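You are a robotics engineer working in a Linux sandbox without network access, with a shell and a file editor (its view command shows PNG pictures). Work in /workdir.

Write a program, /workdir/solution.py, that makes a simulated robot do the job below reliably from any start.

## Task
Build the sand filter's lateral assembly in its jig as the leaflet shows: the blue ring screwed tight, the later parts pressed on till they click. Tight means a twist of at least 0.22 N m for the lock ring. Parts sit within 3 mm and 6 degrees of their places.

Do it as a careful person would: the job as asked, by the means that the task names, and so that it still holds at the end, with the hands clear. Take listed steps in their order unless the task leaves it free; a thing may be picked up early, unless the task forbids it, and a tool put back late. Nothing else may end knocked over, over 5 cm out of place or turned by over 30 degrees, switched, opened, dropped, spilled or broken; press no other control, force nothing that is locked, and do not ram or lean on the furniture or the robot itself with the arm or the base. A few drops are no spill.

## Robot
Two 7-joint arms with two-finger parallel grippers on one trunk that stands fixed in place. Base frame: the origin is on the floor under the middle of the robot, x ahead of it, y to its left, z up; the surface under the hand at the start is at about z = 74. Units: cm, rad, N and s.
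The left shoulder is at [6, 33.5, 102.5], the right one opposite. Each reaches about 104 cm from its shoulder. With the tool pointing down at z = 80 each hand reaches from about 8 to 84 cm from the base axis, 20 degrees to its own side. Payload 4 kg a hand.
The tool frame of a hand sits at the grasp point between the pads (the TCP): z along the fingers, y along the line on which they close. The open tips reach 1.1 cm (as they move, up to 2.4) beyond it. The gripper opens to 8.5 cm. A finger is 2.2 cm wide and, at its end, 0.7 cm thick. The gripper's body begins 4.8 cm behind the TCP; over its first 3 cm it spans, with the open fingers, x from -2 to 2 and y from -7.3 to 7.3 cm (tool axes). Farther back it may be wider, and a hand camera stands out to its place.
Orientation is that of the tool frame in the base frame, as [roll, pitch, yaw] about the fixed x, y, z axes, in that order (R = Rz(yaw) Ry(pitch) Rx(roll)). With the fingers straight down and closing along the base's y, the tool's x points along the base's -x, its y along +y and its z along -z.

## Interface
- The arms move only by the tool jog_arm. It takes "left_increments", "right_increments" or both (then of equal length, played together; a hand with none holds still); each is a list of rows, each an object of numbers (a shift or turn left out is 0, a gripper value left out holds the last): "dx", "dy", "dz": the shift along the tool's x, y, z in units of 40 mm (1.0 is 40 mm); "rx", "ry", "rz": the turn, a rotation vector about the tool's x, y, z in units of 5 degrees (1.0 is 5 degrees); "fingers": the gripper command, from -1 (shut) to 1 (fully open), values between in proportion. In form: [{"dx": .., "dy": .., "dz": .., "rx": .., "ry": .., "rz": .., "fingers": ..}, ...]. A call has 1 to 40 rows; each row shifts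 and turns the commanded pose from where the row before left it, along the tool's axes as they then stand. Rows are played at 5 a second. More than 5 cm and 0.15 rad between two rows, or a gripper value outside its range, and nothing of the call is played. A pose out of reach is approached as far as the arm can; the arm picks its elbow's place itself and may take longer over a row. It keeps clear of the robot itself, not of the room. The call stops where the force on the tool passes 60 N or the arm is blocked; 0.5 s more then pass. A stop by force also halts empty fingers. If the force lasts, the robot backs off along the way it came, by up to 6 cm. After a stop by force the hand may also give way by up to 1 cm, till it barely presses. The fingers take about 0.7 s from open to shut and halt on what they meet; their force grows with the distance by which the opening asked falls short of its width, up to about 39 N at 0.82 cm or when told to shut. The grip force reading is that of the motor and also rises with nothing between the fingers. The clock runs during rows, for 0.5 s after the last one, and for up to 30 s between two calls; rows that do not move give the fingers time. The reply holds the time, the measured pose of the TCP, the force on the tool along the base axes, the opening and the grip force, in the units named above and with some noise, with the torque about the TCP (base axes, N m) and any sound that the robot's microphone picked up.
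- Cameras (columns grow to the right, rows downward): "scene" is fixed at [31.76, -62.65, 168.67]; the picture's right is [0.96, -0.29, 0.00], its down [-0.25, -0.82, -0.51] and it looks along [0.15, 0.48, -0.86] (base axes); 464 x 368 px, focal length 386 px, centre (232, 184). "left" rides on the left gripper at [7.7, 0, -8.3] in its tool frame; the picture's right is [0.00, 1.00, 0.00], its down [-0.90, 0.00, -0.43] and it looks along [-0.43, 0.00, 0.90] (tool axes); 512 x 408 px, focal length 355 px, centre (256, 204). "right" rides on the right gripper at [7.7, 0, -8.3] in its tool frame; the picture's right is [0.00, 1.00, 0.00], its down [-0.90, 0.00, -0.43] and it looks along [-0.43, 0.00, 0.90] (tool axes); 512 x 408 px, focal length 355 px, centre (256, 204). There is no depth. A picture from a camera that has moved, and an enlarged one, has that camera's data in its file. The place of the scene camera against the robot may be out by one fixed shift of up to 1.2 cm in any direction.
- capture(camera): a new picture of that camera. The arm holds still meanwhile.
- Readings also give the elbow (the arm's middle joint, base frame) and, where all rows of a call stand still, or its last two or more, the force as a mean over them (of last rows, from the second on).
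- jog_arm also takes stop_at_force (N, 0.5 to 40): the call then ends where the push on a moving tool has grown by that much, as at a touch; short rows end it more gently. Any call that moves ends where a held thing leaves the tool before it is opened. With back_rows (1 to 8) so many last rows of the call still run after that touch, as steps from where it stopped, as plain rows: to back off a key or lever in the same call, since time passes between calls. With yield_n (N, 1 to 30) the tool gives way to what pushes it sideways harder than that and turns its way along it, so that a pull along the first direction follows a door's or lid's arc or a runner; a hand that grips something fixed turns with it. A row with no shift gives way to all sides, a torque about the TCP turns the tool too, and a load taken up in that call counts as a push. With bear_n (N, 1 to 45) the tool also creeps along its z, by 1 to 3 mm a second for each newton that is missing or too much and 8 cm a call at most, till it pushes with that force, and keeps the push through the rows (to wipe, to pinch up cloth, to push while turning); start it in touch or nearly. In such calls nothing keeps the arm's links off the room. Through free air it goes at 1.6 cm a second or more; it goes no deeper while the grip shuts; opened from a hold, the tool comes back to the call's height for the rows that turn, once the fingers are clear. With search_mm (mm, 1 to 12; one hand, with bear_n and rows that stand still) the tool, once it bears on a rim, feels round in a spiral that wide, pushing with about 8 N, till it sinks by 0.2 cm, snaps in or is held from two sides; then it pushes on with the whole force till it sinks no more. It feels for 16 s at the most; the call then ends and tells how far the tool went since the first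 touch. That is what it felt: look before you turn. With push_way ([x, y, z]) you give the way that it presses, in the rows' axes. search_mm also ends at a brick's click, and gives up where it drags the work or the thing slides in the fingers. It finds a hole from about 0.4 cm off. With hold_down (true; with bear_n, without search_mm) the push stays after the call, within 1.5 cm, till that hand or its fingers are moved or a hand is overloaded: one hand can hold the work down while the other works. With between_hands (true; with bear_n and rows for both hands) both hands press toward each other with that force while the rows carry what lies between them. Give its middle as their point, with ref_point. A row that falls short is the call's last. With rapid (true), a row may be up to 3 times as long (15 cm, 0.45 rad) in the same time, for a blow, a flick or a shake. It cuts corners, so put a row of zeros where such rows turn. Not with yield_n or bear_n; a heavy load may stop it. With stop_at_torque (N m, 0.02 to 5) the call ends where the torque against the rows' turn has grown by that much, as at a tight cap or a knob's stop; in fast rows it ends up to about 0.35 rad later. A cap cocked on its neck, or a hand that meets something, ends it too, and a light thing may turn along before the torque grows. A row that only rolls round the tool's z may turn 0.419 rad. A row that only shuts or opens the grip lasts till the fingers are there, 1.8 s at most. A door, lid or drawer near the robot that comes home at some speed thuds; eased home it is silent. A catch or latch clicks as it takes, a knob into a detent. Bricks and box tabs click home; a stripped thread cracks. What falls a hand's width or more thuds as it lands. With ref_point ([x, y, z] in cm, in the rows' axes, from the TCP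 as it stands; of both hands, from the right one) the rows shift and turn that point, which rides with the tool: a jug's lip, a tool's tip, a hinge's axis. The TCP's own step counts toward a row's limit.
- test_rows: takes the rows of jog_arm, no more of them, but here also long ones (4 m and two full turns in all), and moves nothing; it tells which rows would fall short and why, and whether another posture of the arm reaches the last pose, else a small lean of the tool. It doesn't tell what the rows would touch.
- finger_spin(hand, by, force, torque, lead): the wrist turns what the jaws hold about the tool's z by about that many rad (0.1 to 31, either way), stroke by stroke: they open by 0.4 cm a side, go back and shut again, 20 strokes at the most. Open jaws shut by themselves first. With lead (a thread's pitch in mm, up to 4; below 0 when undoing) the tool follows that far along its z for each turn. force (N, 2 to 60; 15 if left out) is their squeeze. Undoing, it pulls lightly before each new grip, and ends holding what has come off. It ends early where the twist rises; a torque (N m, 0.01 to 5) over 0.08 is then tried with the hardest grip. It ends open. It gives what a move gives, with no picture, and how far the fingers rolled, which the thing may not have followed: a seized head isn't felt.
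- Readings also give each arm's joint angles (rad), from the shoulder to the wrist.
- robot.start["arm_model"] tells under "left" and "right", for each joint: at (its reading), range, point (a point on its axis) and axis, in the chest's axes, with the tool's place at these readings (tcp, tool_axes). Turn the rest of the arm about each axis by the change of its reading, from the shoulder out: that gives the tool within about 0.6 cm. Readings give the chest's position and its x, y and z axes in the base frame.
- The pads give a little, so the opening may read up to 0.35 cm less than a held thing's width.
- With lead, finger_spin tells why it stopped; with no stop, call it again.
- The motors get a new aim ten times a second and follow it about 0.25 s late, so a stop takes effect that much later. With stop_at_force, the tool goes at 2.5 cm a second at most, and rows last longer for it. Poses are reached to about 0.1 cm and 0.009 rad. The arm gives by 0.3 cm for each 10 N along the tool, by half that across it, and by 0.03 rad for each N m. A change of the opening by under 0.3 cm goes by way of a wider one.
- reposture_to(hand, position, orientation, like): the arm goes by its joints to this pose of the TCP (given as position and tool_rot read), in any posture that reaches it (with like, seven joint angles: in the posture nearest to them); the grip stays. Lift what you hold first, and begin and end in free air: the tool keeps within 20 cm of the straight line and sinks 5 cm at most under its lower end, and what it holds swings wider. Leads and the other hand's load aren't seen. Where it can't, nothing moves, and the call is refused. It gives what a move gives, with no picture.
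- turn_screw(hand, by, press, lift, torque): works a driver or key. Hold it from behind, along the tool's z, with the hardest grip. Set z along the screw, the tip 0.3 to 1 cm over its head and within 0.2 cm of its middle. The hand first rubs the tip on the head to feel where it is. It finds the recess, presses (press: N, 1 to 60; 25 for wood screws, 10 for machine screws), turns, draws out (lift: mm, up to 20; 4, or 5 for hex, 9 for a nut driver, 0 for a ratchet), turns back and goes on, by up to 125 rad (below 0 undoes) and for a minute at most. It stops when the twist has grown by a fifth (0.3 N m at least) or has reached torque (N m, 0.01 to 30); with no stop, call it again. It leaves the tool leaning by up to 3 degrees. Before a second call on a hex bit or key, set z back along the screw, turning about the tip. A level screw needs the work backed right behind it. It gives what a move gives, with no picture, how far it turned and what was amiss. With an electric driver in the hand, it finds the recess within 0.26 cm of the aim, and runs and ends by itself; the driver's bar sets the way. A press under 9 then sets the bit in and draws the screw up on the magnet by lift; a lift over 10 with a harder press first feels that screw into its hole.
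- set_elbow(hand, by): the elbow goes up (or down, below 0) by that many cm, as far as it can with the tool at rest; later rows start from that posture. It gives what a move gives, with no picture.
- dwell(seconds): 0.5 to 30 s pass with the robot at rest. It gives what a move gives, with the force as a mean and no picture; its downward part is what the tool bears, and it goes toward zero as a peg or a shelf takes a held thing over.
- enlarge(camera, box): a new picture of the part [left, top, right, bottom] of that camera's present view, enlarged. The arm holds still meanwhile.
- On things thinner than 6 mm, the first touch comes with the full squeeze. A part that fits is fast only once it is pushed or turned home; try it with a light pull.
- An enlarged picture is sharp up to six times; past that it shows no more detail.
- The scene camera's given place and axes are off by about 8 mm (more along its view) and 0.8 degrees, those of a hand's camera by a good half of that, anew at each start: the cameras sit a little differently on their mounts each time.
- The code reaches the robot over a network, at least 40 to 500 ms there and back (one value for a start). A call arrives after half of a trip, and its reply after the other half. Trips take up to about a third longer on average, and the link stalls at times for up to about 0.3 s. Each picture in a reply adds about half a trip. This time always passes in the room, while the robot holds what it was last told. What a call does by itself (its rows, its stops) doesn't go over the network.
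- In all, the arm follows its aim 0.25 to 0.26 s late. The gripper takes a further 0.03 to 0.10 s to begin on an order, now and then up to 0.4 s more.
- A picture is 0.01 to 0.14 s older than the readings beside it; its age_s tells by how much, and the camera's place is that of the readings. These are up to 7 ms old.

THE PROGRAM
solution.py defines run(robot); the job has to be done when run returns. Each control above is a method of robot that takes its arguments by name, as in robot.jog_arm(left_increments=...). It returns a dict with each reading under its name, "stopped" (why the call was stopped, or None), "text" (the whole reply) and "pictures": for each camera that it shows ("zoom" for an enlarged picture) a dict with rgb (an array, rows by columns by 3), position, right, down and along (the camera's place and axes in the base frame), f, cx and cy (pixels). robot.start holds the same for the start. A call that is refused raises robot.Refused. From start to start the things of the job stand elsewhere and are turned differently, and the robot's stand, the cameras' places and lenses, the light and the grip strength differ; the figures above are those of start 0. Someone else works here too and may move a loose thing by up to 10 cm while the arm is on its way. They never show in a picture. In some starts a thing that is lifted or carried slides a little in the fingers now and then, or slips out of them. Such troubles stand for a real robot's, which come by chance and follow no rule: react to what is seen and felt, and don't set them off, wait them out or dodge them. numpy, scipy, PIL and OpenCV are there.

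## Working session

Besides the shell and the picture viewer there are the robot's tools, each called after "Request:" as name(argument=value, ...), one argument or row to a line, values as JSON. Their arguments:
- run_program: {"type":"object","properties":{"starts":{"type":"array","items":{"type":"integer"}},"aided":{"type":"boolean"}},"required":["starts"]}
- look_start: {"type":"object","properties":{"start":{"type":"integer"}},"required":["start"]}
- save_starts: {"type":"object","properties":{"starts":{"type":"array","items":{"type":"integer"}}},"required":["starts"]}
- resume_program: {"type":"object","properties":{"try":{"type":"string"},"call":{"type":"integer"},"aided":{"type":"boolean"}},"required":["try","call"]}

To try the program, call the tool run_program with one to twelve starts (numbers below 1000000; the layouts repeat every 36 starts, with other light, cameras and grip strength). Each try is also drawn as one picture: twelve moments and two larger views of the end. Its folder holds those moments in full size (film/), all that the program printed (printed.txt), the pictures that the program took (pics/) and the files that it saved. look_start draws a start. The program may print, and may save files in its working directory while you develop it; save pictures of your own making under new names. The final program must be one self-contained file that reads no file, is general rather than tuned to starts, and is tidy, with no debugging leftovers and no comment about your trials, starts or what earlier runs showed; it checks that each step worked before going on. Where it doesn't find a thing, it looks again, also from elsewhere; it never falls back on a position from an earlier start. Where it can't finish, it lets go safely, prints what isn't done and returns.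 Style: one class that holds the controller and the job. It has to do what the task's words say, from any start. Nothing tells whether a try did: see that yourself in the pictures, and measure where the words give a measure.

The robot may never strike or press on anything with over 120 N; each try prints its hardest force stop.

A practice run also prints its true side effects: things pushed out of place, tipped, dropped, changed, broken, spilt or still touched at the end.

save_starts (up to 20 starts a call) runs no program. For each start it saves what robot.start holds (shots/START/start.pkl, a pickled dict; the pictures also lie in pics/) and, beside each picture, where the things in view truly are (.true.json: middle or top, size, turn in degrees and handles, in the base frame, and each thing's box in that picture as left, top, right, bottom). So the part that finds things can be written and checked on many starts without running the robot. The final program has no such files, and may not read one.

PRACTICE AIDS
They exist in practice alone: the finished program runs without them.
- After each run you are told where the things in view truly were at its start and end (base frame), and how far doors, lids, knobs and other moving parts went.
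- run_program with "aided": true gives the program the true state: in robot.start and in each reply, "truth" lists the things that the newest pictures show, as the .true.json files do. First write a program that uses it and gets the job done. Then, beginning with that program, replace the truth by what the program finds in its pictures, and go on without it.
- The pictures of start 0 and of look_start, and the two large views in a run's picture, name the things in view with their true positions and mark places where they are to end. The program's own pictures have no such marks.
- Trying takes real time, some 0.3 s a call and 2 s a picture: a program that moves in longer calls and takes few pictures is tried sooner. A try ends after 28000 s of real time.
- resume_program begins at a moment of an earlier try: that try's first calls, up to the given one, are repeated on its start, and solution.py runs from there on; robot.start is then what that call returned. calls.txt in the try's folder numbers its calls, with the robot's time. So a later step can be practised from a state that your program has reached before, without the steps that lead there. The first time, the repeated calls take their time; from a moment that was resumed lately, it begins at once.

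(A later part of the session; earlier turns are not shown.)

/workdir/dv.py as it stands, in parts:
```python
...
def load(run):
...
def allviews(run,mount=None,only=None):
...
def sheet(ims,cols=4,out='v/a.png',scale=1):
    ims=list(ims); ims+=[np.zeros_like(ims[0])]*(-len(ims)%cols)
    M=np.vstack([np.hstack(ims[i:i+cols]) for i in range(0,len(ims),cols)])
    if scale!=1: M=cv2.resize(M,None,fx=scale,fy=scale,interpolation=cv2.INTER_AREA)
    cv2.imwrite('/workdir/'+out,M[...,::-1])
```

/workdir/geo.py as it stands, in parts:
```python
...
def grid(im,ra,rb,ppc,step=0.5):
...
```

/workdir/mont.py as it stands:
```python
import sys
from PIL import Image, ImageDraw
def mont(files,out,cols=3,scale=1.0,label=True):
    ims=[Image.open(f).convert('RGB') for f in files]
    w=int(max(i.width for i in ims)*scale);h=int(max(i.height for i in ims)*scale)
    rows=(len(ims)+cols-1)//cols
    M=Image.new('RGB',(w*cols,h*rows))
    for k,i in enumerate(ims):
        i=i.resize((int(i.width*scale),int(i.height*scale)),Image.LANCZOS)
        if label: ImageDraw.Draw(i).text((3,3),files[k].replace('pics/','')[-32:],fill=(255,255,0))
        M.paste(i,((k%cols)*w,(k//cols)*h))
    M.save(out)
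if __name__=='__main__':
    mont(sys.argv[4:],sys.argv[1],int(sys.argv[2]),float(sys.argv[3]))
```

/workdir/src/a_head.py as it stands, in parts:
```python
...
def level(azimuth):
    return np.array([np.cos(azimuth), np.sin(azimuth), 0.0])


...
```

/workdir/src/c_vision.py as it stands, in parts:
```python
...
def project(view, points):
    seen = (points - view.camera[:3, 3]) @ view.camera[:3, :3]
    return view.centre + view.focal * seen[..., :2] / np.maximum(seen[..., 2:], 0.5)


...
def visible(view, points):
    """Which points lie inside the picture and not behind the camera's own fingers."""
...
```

View /workdir/v/a.png

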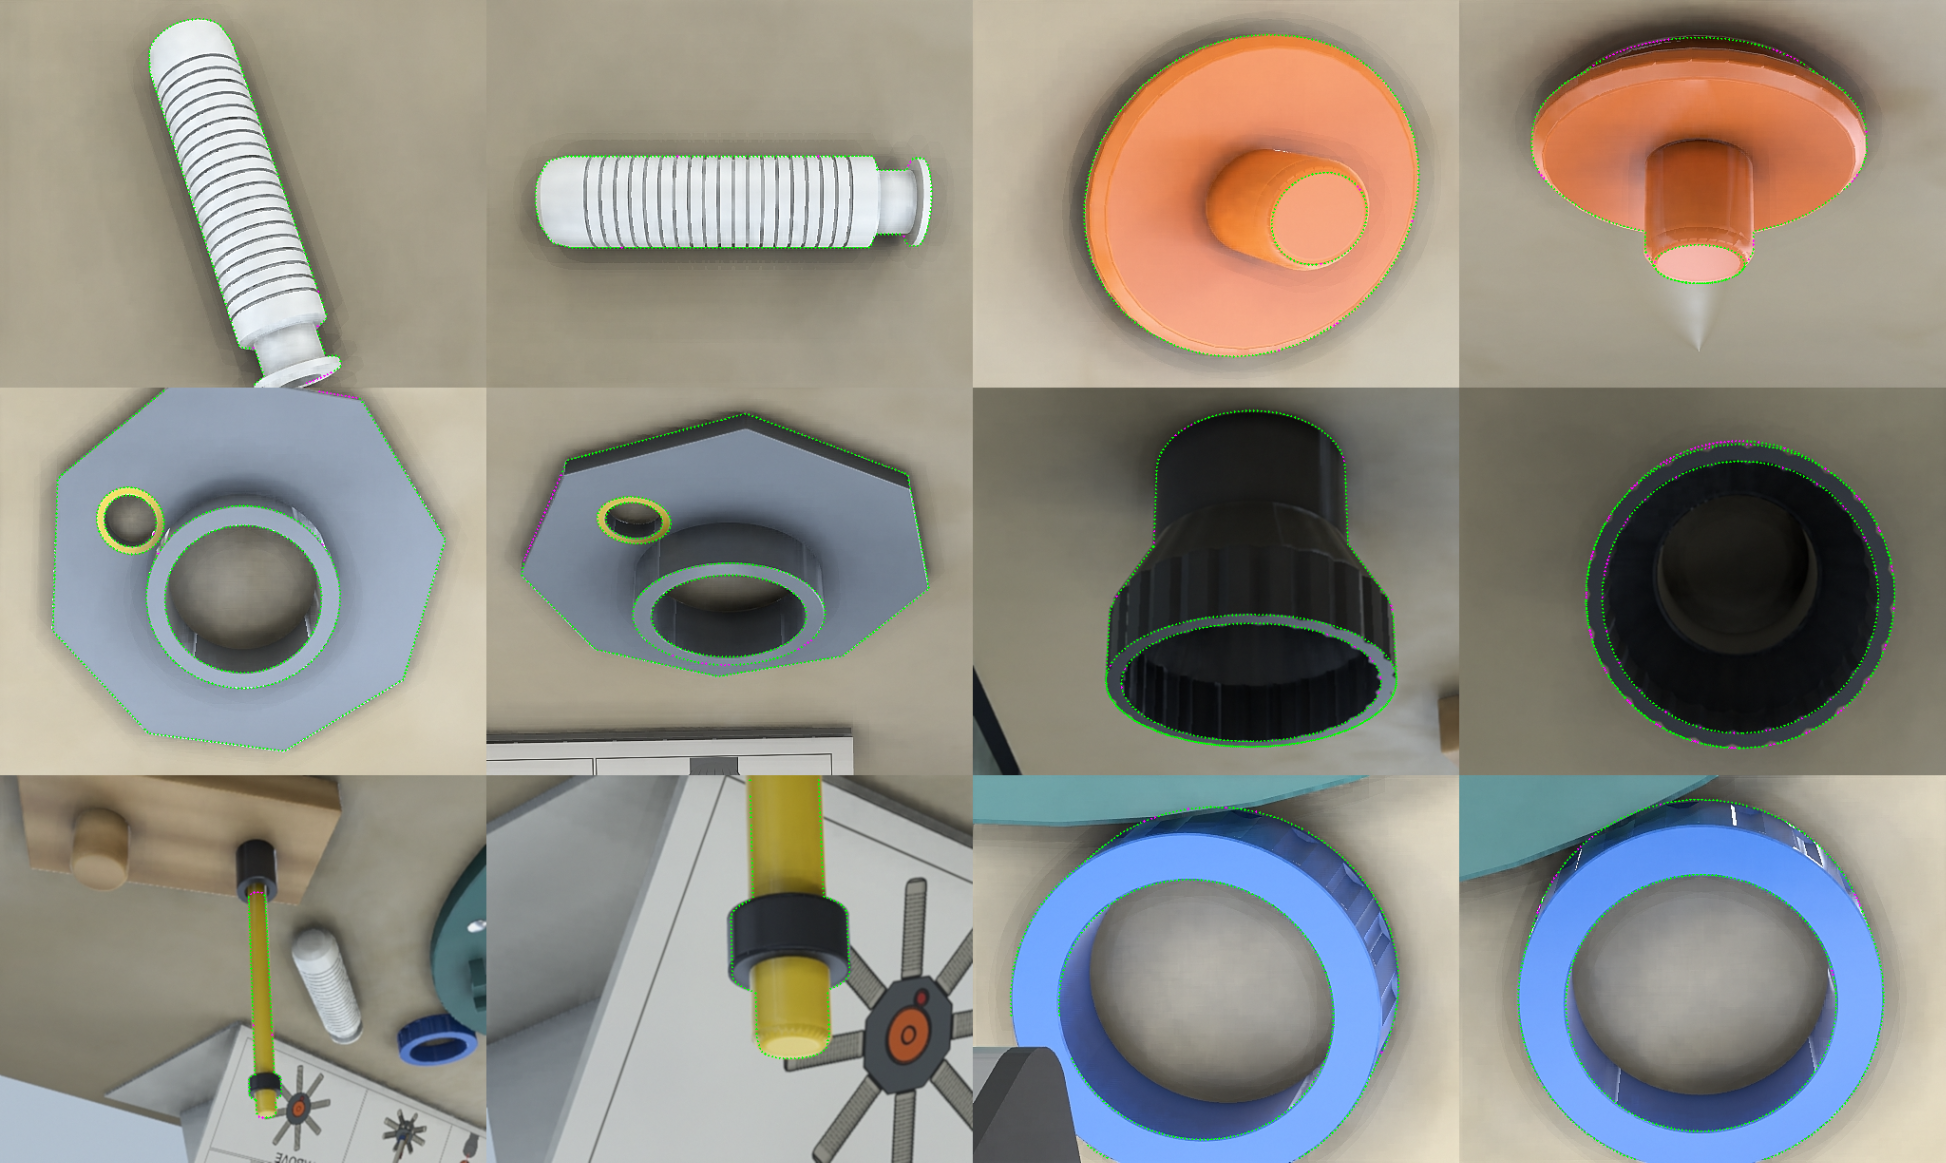

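```bash
cd /workdir && ls runs/013_start0/pics/*right.png runs/014_start0/pics/*right.png | tr '\n' ' '; python3 mont.py v/a.png 5 0.72 $(ls runs/013_start0/pics/*right.png | tail -10) $(ls runs/014_start0/pics/*right.png | head -10); grep -n -i "tube" runs/013_start0/printed.txt | head -20 | cut -c1-220
```

```text
runs/013_start0/pics/110_right.png runs/013_start0/pics/112_right.png runs/013_start0/pics/118_right.png runs/013_start0/pics/122_right.png runs/013_start0/pics/126_right.png runs/013_start0/pics/140_right.png runs/013_start0/pics/142_right.png runs/013_start0/pics/149_right.png runs/013_start0/pics/152_right.png runs/013_start0/pics/156_right.png runs/014_start0/pics/174_right.png runs/014_start0/pics/176_right.png runs/014_start0/pics/183_right.png runs/014_start0/pics/186_right.png runs/014_start0/pics/190_right.png runs/014_start0/pics/198_right.png runs/014_start0/pics/200_right.png runs/014_start0/pics/206_right.png runs/014_start0/pics/210_right.png runs/014_start0/pics/214_right.png 1:  at [63.85, -28.29, 100.1] tube [63.8, -28.4, 82.0]
2:  at [63.76, -28.43, 89.42] tube [63.8, -28.4, 82.0]
6:tube 239.2 [45.85, -5.57, 86.58] F [-1.2, 0.4, -0.2] T -0.03 w 0.97 37.5 ['heard: snap', 'stopped in row 25 (right hand): FORCE']
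```

View /workdir/v/a.png

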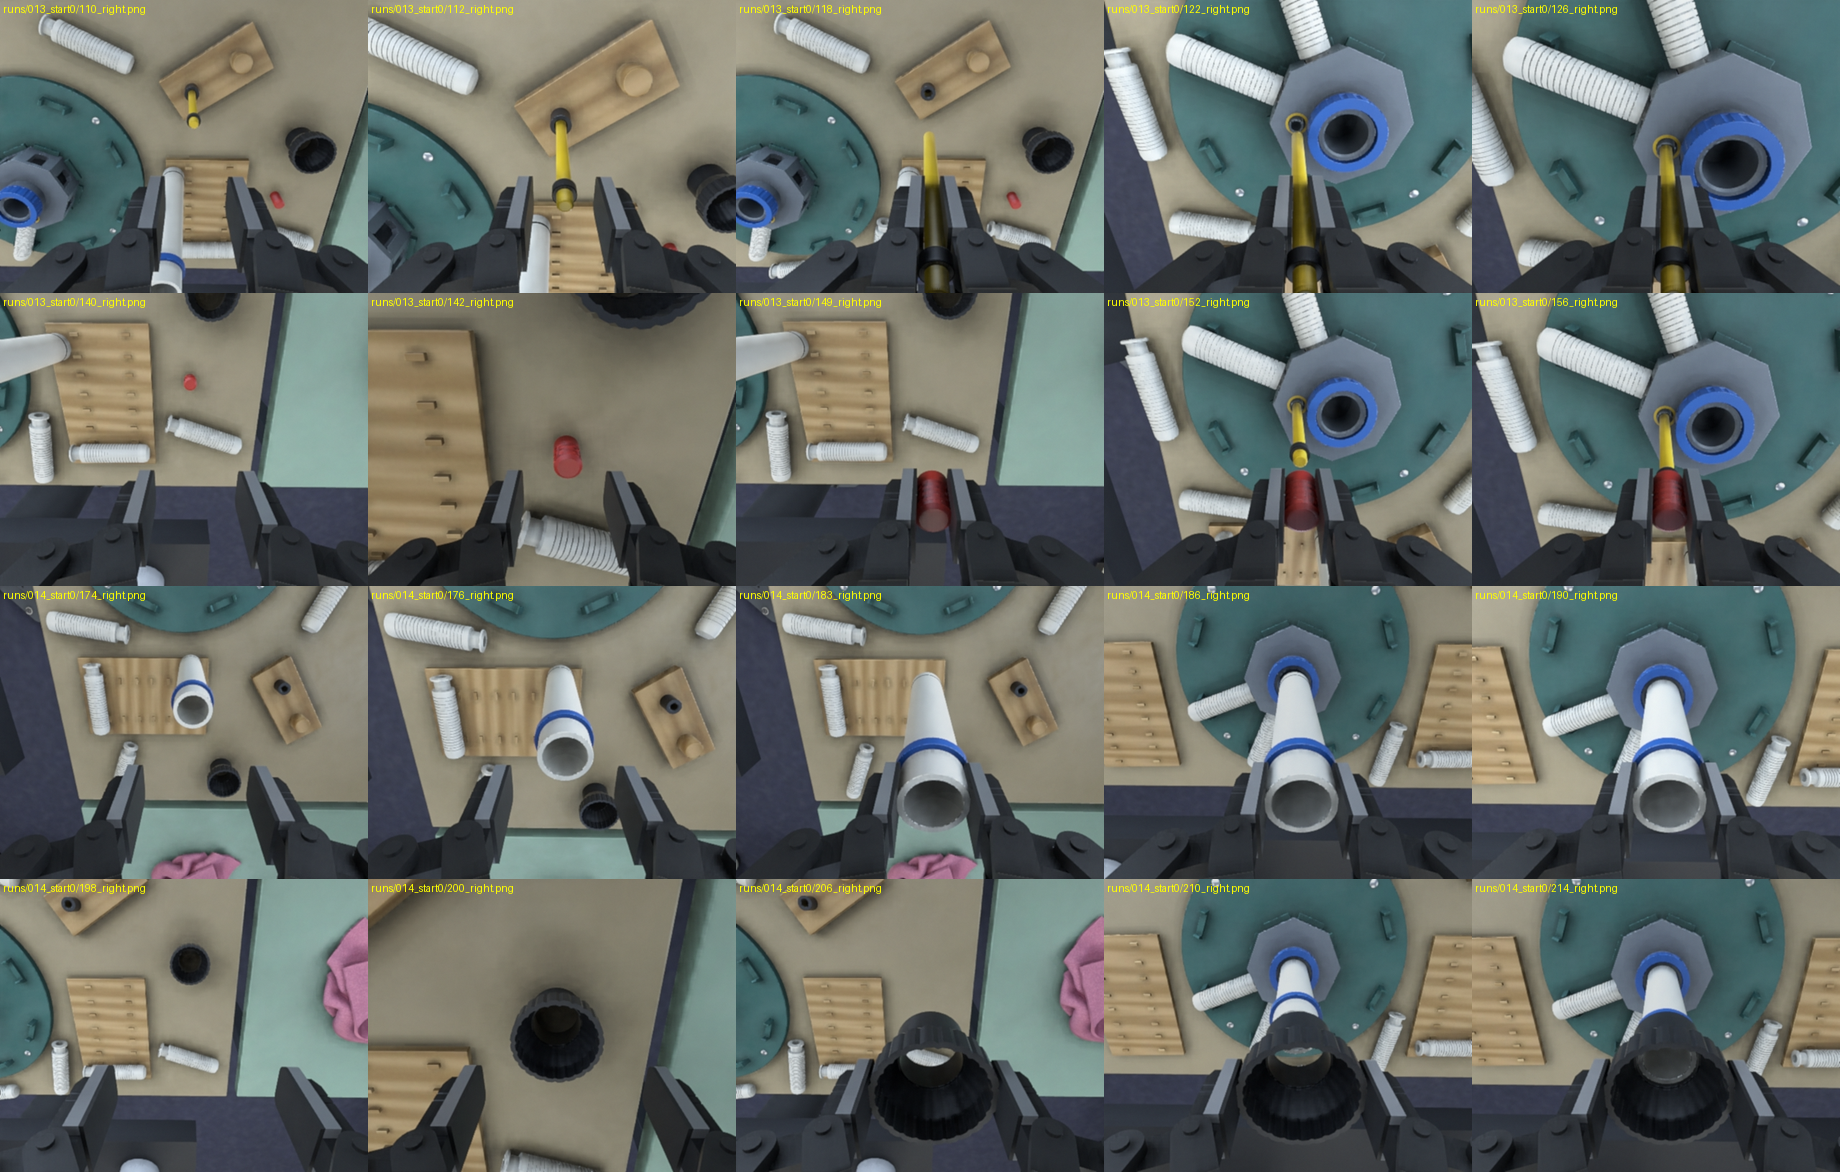

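```bash
cd /workdir && python3 - <<'E'
from dv import *
from geo import grid
C=pickle.load(open('cals.pkl','rb'))['016_start9']
V=[v for v in allviews('016_start9',C['mount'])]
H=C['hub']['left'][:3,3]
def plane(v,o,a,b,ra,rb,ppc):
    A,B=np.meshgrid(np.arange(ra[0]*ppc,ra[1]*ppc)/ppc,np.arange(rb[0]*ppc,rb[1]*ppc)/ppc)
    uv=project(v,o+A[...,None]*a+B[...,None]*b).astype(np.float32)
    return grid(cv2.remap(v.rgb,uv[...,0],uv[...,1],cv2.INTER_CUBIC),ra,rb,ppc,1)
ims=[]
for v in [v for v in V if v.zoom]:
    for k in range(8):
        az=np.pi/8+k*np.pi/4; o=np.r_[H[:2],75.2]
        if visible(v,np.array([o+16*level(az),o+13*level(az)+2.5*level(az+1.57),o+13*level(az)-2.5*level(az+1.57)])).all() and len(ims)<8:
            ims.append(plane(v,o,level(az),level(az+np.pi/2),(9,17),(-4,4),55)); e=v.camera[:3,3]-o-13*level(az); print(np.array([e@level(az),e@level(az+np.pi/2)])/e[2])
sheet(ims,4)
E
```

```text
[-0.693  0.004]
[-1.122 -0.589]
[-1.336  0.071]
[-1.022  0.688]
[-1.028  0.674]
[-1.106 -0.596]
[-1.33   0.055]
[-0.686  0.053]
```

View /workdir/v/a.png

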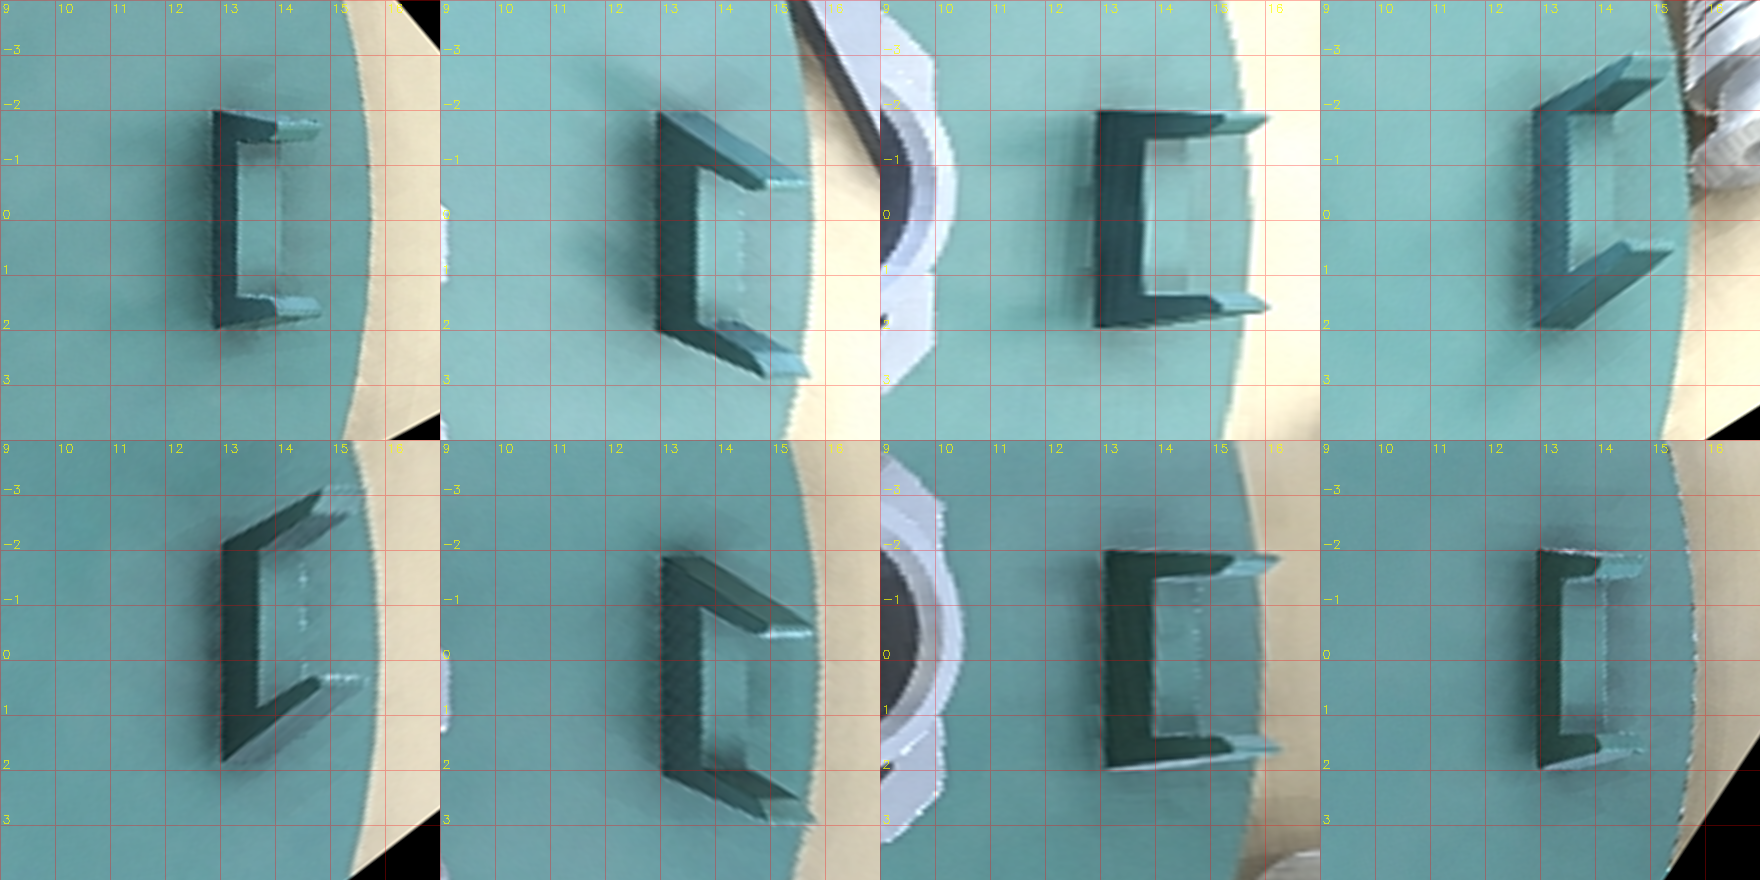

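```bash
cd /workdir && ls && cat build.py && cat src/a_head.py src/b_models.py
```

```text
base0.py
base1.py
build.py
cal0_left.npy
cal0_right.npy
cal1.py
cal2.py
cals.pkl
col.py
dev_rec.py
dev_survey.py
dv.py
exp1.py
exp2.py
expc.py
geo.py
m1.py
m2.py
mkcal.py
mont.py
pics
runs
shots
solution.py
src
start0
t1.py
t2.py
t3.py
t4.py
t5.py
t6.py
t7.py
t8.py
t_dims.py
tab.py
v
import sys,glob
s=''.join(open(f).read() for f in sorted(glob.glob('/workdir/src/*.py')))
for a in sys.argv[1:]: s+='\n\n'+open(a).read()
open('/workdir/solution.py','w').write(s)
"""Builds the sand filter's lateral assembly in its jig, in the order of the leaflet.

Each hand camera is first calibrated on the hub, then the table is surveyed. Every part is
measured by fitting its model to the edges in the pictures: where it lies, how it sits in the
fingers and, once let go, whether it sits in its place.
Units are cm, rad and N. A pose is a 4 x 4 matrix; a part's origin is its middle, its z its axis.
"""
from types import SimpleNamespace as Record

import cv2
import numpy as np
from scipy.ndimage import map_coordinates
from scipy.optimize import least_squares
from scipy.spatial.transform import Rotation

AHEAD, LEFT, UP = np.eye(3)
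FLIP = np.diag([1.0, -1.0, -1.0, 1.0])
SIDE = {'left': 1, 'right': -1}


# ---------------------------------------------------------------- geometry

def unit(vector):
    return vector / np.linalg.norm(vector)


def level(azimuth):
    return np.array([np.cos(azimuth), np.sin(azimuth), 0.0])


def bearing(vector):
    return np.arctan2(vector[1], vector[0])


def wrap(angle):
    return (angle + np.pi) % (2 * np.pi) - np.pi


def angle_between(a, b):
    return np.arctan2(np.linalg.norm(np.cross(a, b)), a @ b)


def turn(vector):
    return Rotation.from_rotvec(vector).as_matrix()


def turn_vector(matrix):
    return Rotation.from_matrix(matrix).as_rotvec()


def swing(a, b):
    """The rotation vector of the shortest turn from direction a to direction b."""
    axis = np.cross(a, b)
    return angle_between(a, b) * (unit(axis) if np.linalg.norm(axis) > 1e-9 else AHEAD)


def pose_of(point=(0, 0, 0), axes=np.eye(3)):
    pose = np.eye(4)
    pose[:3, :3], pose[:3, 3] = axes, point
    return pose


def inverse(pose):
    return pose_of(-pose[:3, 3] @ pose[:3, :3], pose[:3, :3].T)


def shifted(pose, shift):
    return pose_of(pose[:3, 3] + shift, pose[:3, :3])


def carry(pose, points):
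    return points @ pose[:3, :3].T + pose[:3, 3]


def gap(a, b):
    return np.linalg.norm(a[:3, 3] - b[:3, 3])


def tool_axes(azimuth, lean):
    """Fingers down with the camera toward azimuth, then turned by the rotation vector lean."""
    return turn(lean) @ np.column_stack([level(azimuth), level(azimuth - np.pi / 2), -UP])


def azimuth_and_lean(pose):
    lean = swing(-UP, pose[:3, 2])
    return bearing(turn(-lean) @ pose[:3, 0]), lean


def circle(height, radius, corners=48, offset=0.0):
    angles = np.arange(corners) * 2 * np.pi / corners
    return np.column_stack([offset + radius * np.cos(angles), radius * np.sin(angles), np.full(corners, height)])


def resample(loop, lengths, spacing):
    """Evenly spaced points on a closed polyline, and the number of the side that each lies on."""
    ends = np.concatenate([[0], np.cumsum(lengths)])
    spots = np.arange(spacing / 2, ends[-1], spacing)
    sides = np.searchsorted(ends, spots) - 1
    share = ((spots - ends[sides]) / lengths[sides])[:, None]
    return loop[sides] * (1 - share) + np.roll(loop, -1, axis=0)[sides] * share, sides


# ---------------------------------------------------------------- the parts and the hand

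def piece(colour, *profile, corners=48):
    """A convex piece of a part: the hull of the circles (height, radius) about its axis."""
    return Record(colour=colour, profile=np.array(profile),
                  points=np.vstack([circle(height, radius, corners) for height, radius in profile]))


def make_kind(name, pieces, rims=(), **handling):
    """A kind of part; rims are edges on its upper side that lie within its outline."""
    points = np.vstack([body.points for body in pieces])
    return Record(name=name, pieces=pieces, rims=rims, colour=pieces[0].colour, points=points,
                  half_length=points[:, 2].max(), radius=points[:, 0].max(), **handling)


def post_top(azimuth):
    """The top face of the hub's post at that corner of the octagon."""
    a, b = level(azimuth - np.pi / 8), level(azimuth + np.pi / 8)
    to_a, to_b = np.cross(UP, a), np.cross(b, UP)
    return np.array([5.5 * a + 1.18 * to_a, 5.953 * level(azimuth), 5.5 * b + 1.18 * to_b,
                     4.7 * b + 1.18 * to_b, 5.087 * level(azimuth), 4.7 * a + 1.18 * to_a]) + 0.35 * UP


SPIGOT = 3.7            # from the hub's axis, along its x
HUB_HEIGHT = 4.5        # of its middle over the table
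JIG_RADIUS, JIG_HEIGHT = 15.5, 1.2
HUB = Record(name='hub', pieces=[],
             rims=[circle(3.3, 2.096), circle(3.3, 1.637), circle(1.33, 0.615, offset=SPIGOT),
                   circle(1.33, 0.432, offset=SPIGOT)] + [post_top(k * np.pi / 4) for k in range(8)])

LATERAL = make_kind(
    'lateral', [piece('white', (-4.05, 1.3), (4.75, 1.3), (5.3, 1.15), (5.45, 0.85)),
                piece('white', (-5.2, 0.9), (-4.05, 0.9)), piece('white', (-5.45, 1.25), (-5.2, 1.25))])
COVER = make_kind(
    'hub cover', [piece('grey', (-0.9, 5.95), (-0.4, 5.95), corners=8), piece('grey', (-0.4, 2.7), (0.9, 2.7))],
    rims=[circle(0.9, 2.7), circle(0.9, 2.2), circle(-0.4, 1.0, offset=SPIGOT), circle(-0.4, 0.8, offset=SPIGOT)])
RING = make_kind(
    'lock ring', [piece('blue', (-0.8, 2.88), (0.8, 2.88))], rims=[circle(0.8, 2.15)])
TUBE = make_kind(
    'air bleed tube', [piece('yellow', (-6.25, 0.4), (6.25, 0.4)), piece('black', (4.85, 0.6), (5.45, 0.6))])
SCREEN = make_kind(
    'bleed screen', [piece('red', (-1.3, 0.8), (1.1, 0.8), (1.3, 0.6))], rims=[circle(1.3, 0.6)])
STANDPIPE = make_kind(
    'standpipe', [piece('white', (-9.5, 1.6), (9.5, 1.6)), piece('blue', (6.7, 1.9), (7.3, 1.9))],
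    rims=[circle(9.5, 1.6), circle(9.5, 1.25)])
CUP = make_kind(
    'diffuser cup', [piece('black', (-0.5, 2.0), (1.0, 2.77), (2.5, 2.77)), piece('black', (-2.5, 2.0), (-0.5, 2.0))],
    rims=[circle(2.5, 2.77), circle(2.5, 2.5)])
SHIELD = make_kind(
    'sand shield', [piece('orange', (-0.8, 2.8), (-0.55, 2.8), (-0.4, 2.6)), piece('orange', (-1.4, 2.4), (-0.8, 2.4)),
                    piece('orange', (-0.4, 0.9), (1.25, 0.9), (1.4, 0.75))], rims=[circle(1.4, 0.75)])
KINDS = (LATERAL, COVER, RING, TUBE, SCREEN, STANDPIPE, CUP, SHIELD)

WRIST, UPPER_ARM, FOREARM = 31.0, 42.1, 31.45


def tip_reach(opening):
    """How far the finger tips stand beyond the TCP."""
    return np.sqrt(5.715 ** 2 - (opening / 2 - 0.5) ** 2) - 3.26


def hand_boxes(opening):
    """The hand as boxes [low, high] in the tool frame: first the fingers, then the rest."""
    half, tip = opening / 2, tip_reach(opening)
    finger = [((-1.1, half, tip - 3.8), (1.1, half + 0.75, tip)),
              ((-1.1, half + 0.7, tip - 4.0), (1.1, half + 1.45, tip - 0.7)),
              ((-1.95, half + 0.2, -6.0), (1.95, half + 3.1, tip - 3.5))]
    boxes = []
    for (x0, y0, z0), (x1, y1, z1) in finger:
        boxes += [((x0, y0, z0), (x1, y1, z1)), ((x0, -y1, z0), (x1, -y0, z1))]
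    boxes += [((-2.0, -7.0, -10.0), (2.0, 7.0, -4.8)),          # knuckles
              ((-4.4, -4.4, -36.0), (4.4, 4.4, -7.8)),          # palm and wrist
              ((4.0, -2.3, -13.0), (11.0, 2.3, -7.0)),          # camera
              ((4.0, -4.6, -22.0), (9.5, 4.6, -13.0))]          # the wrist's own camera housing
    return np.array(boxes)
```

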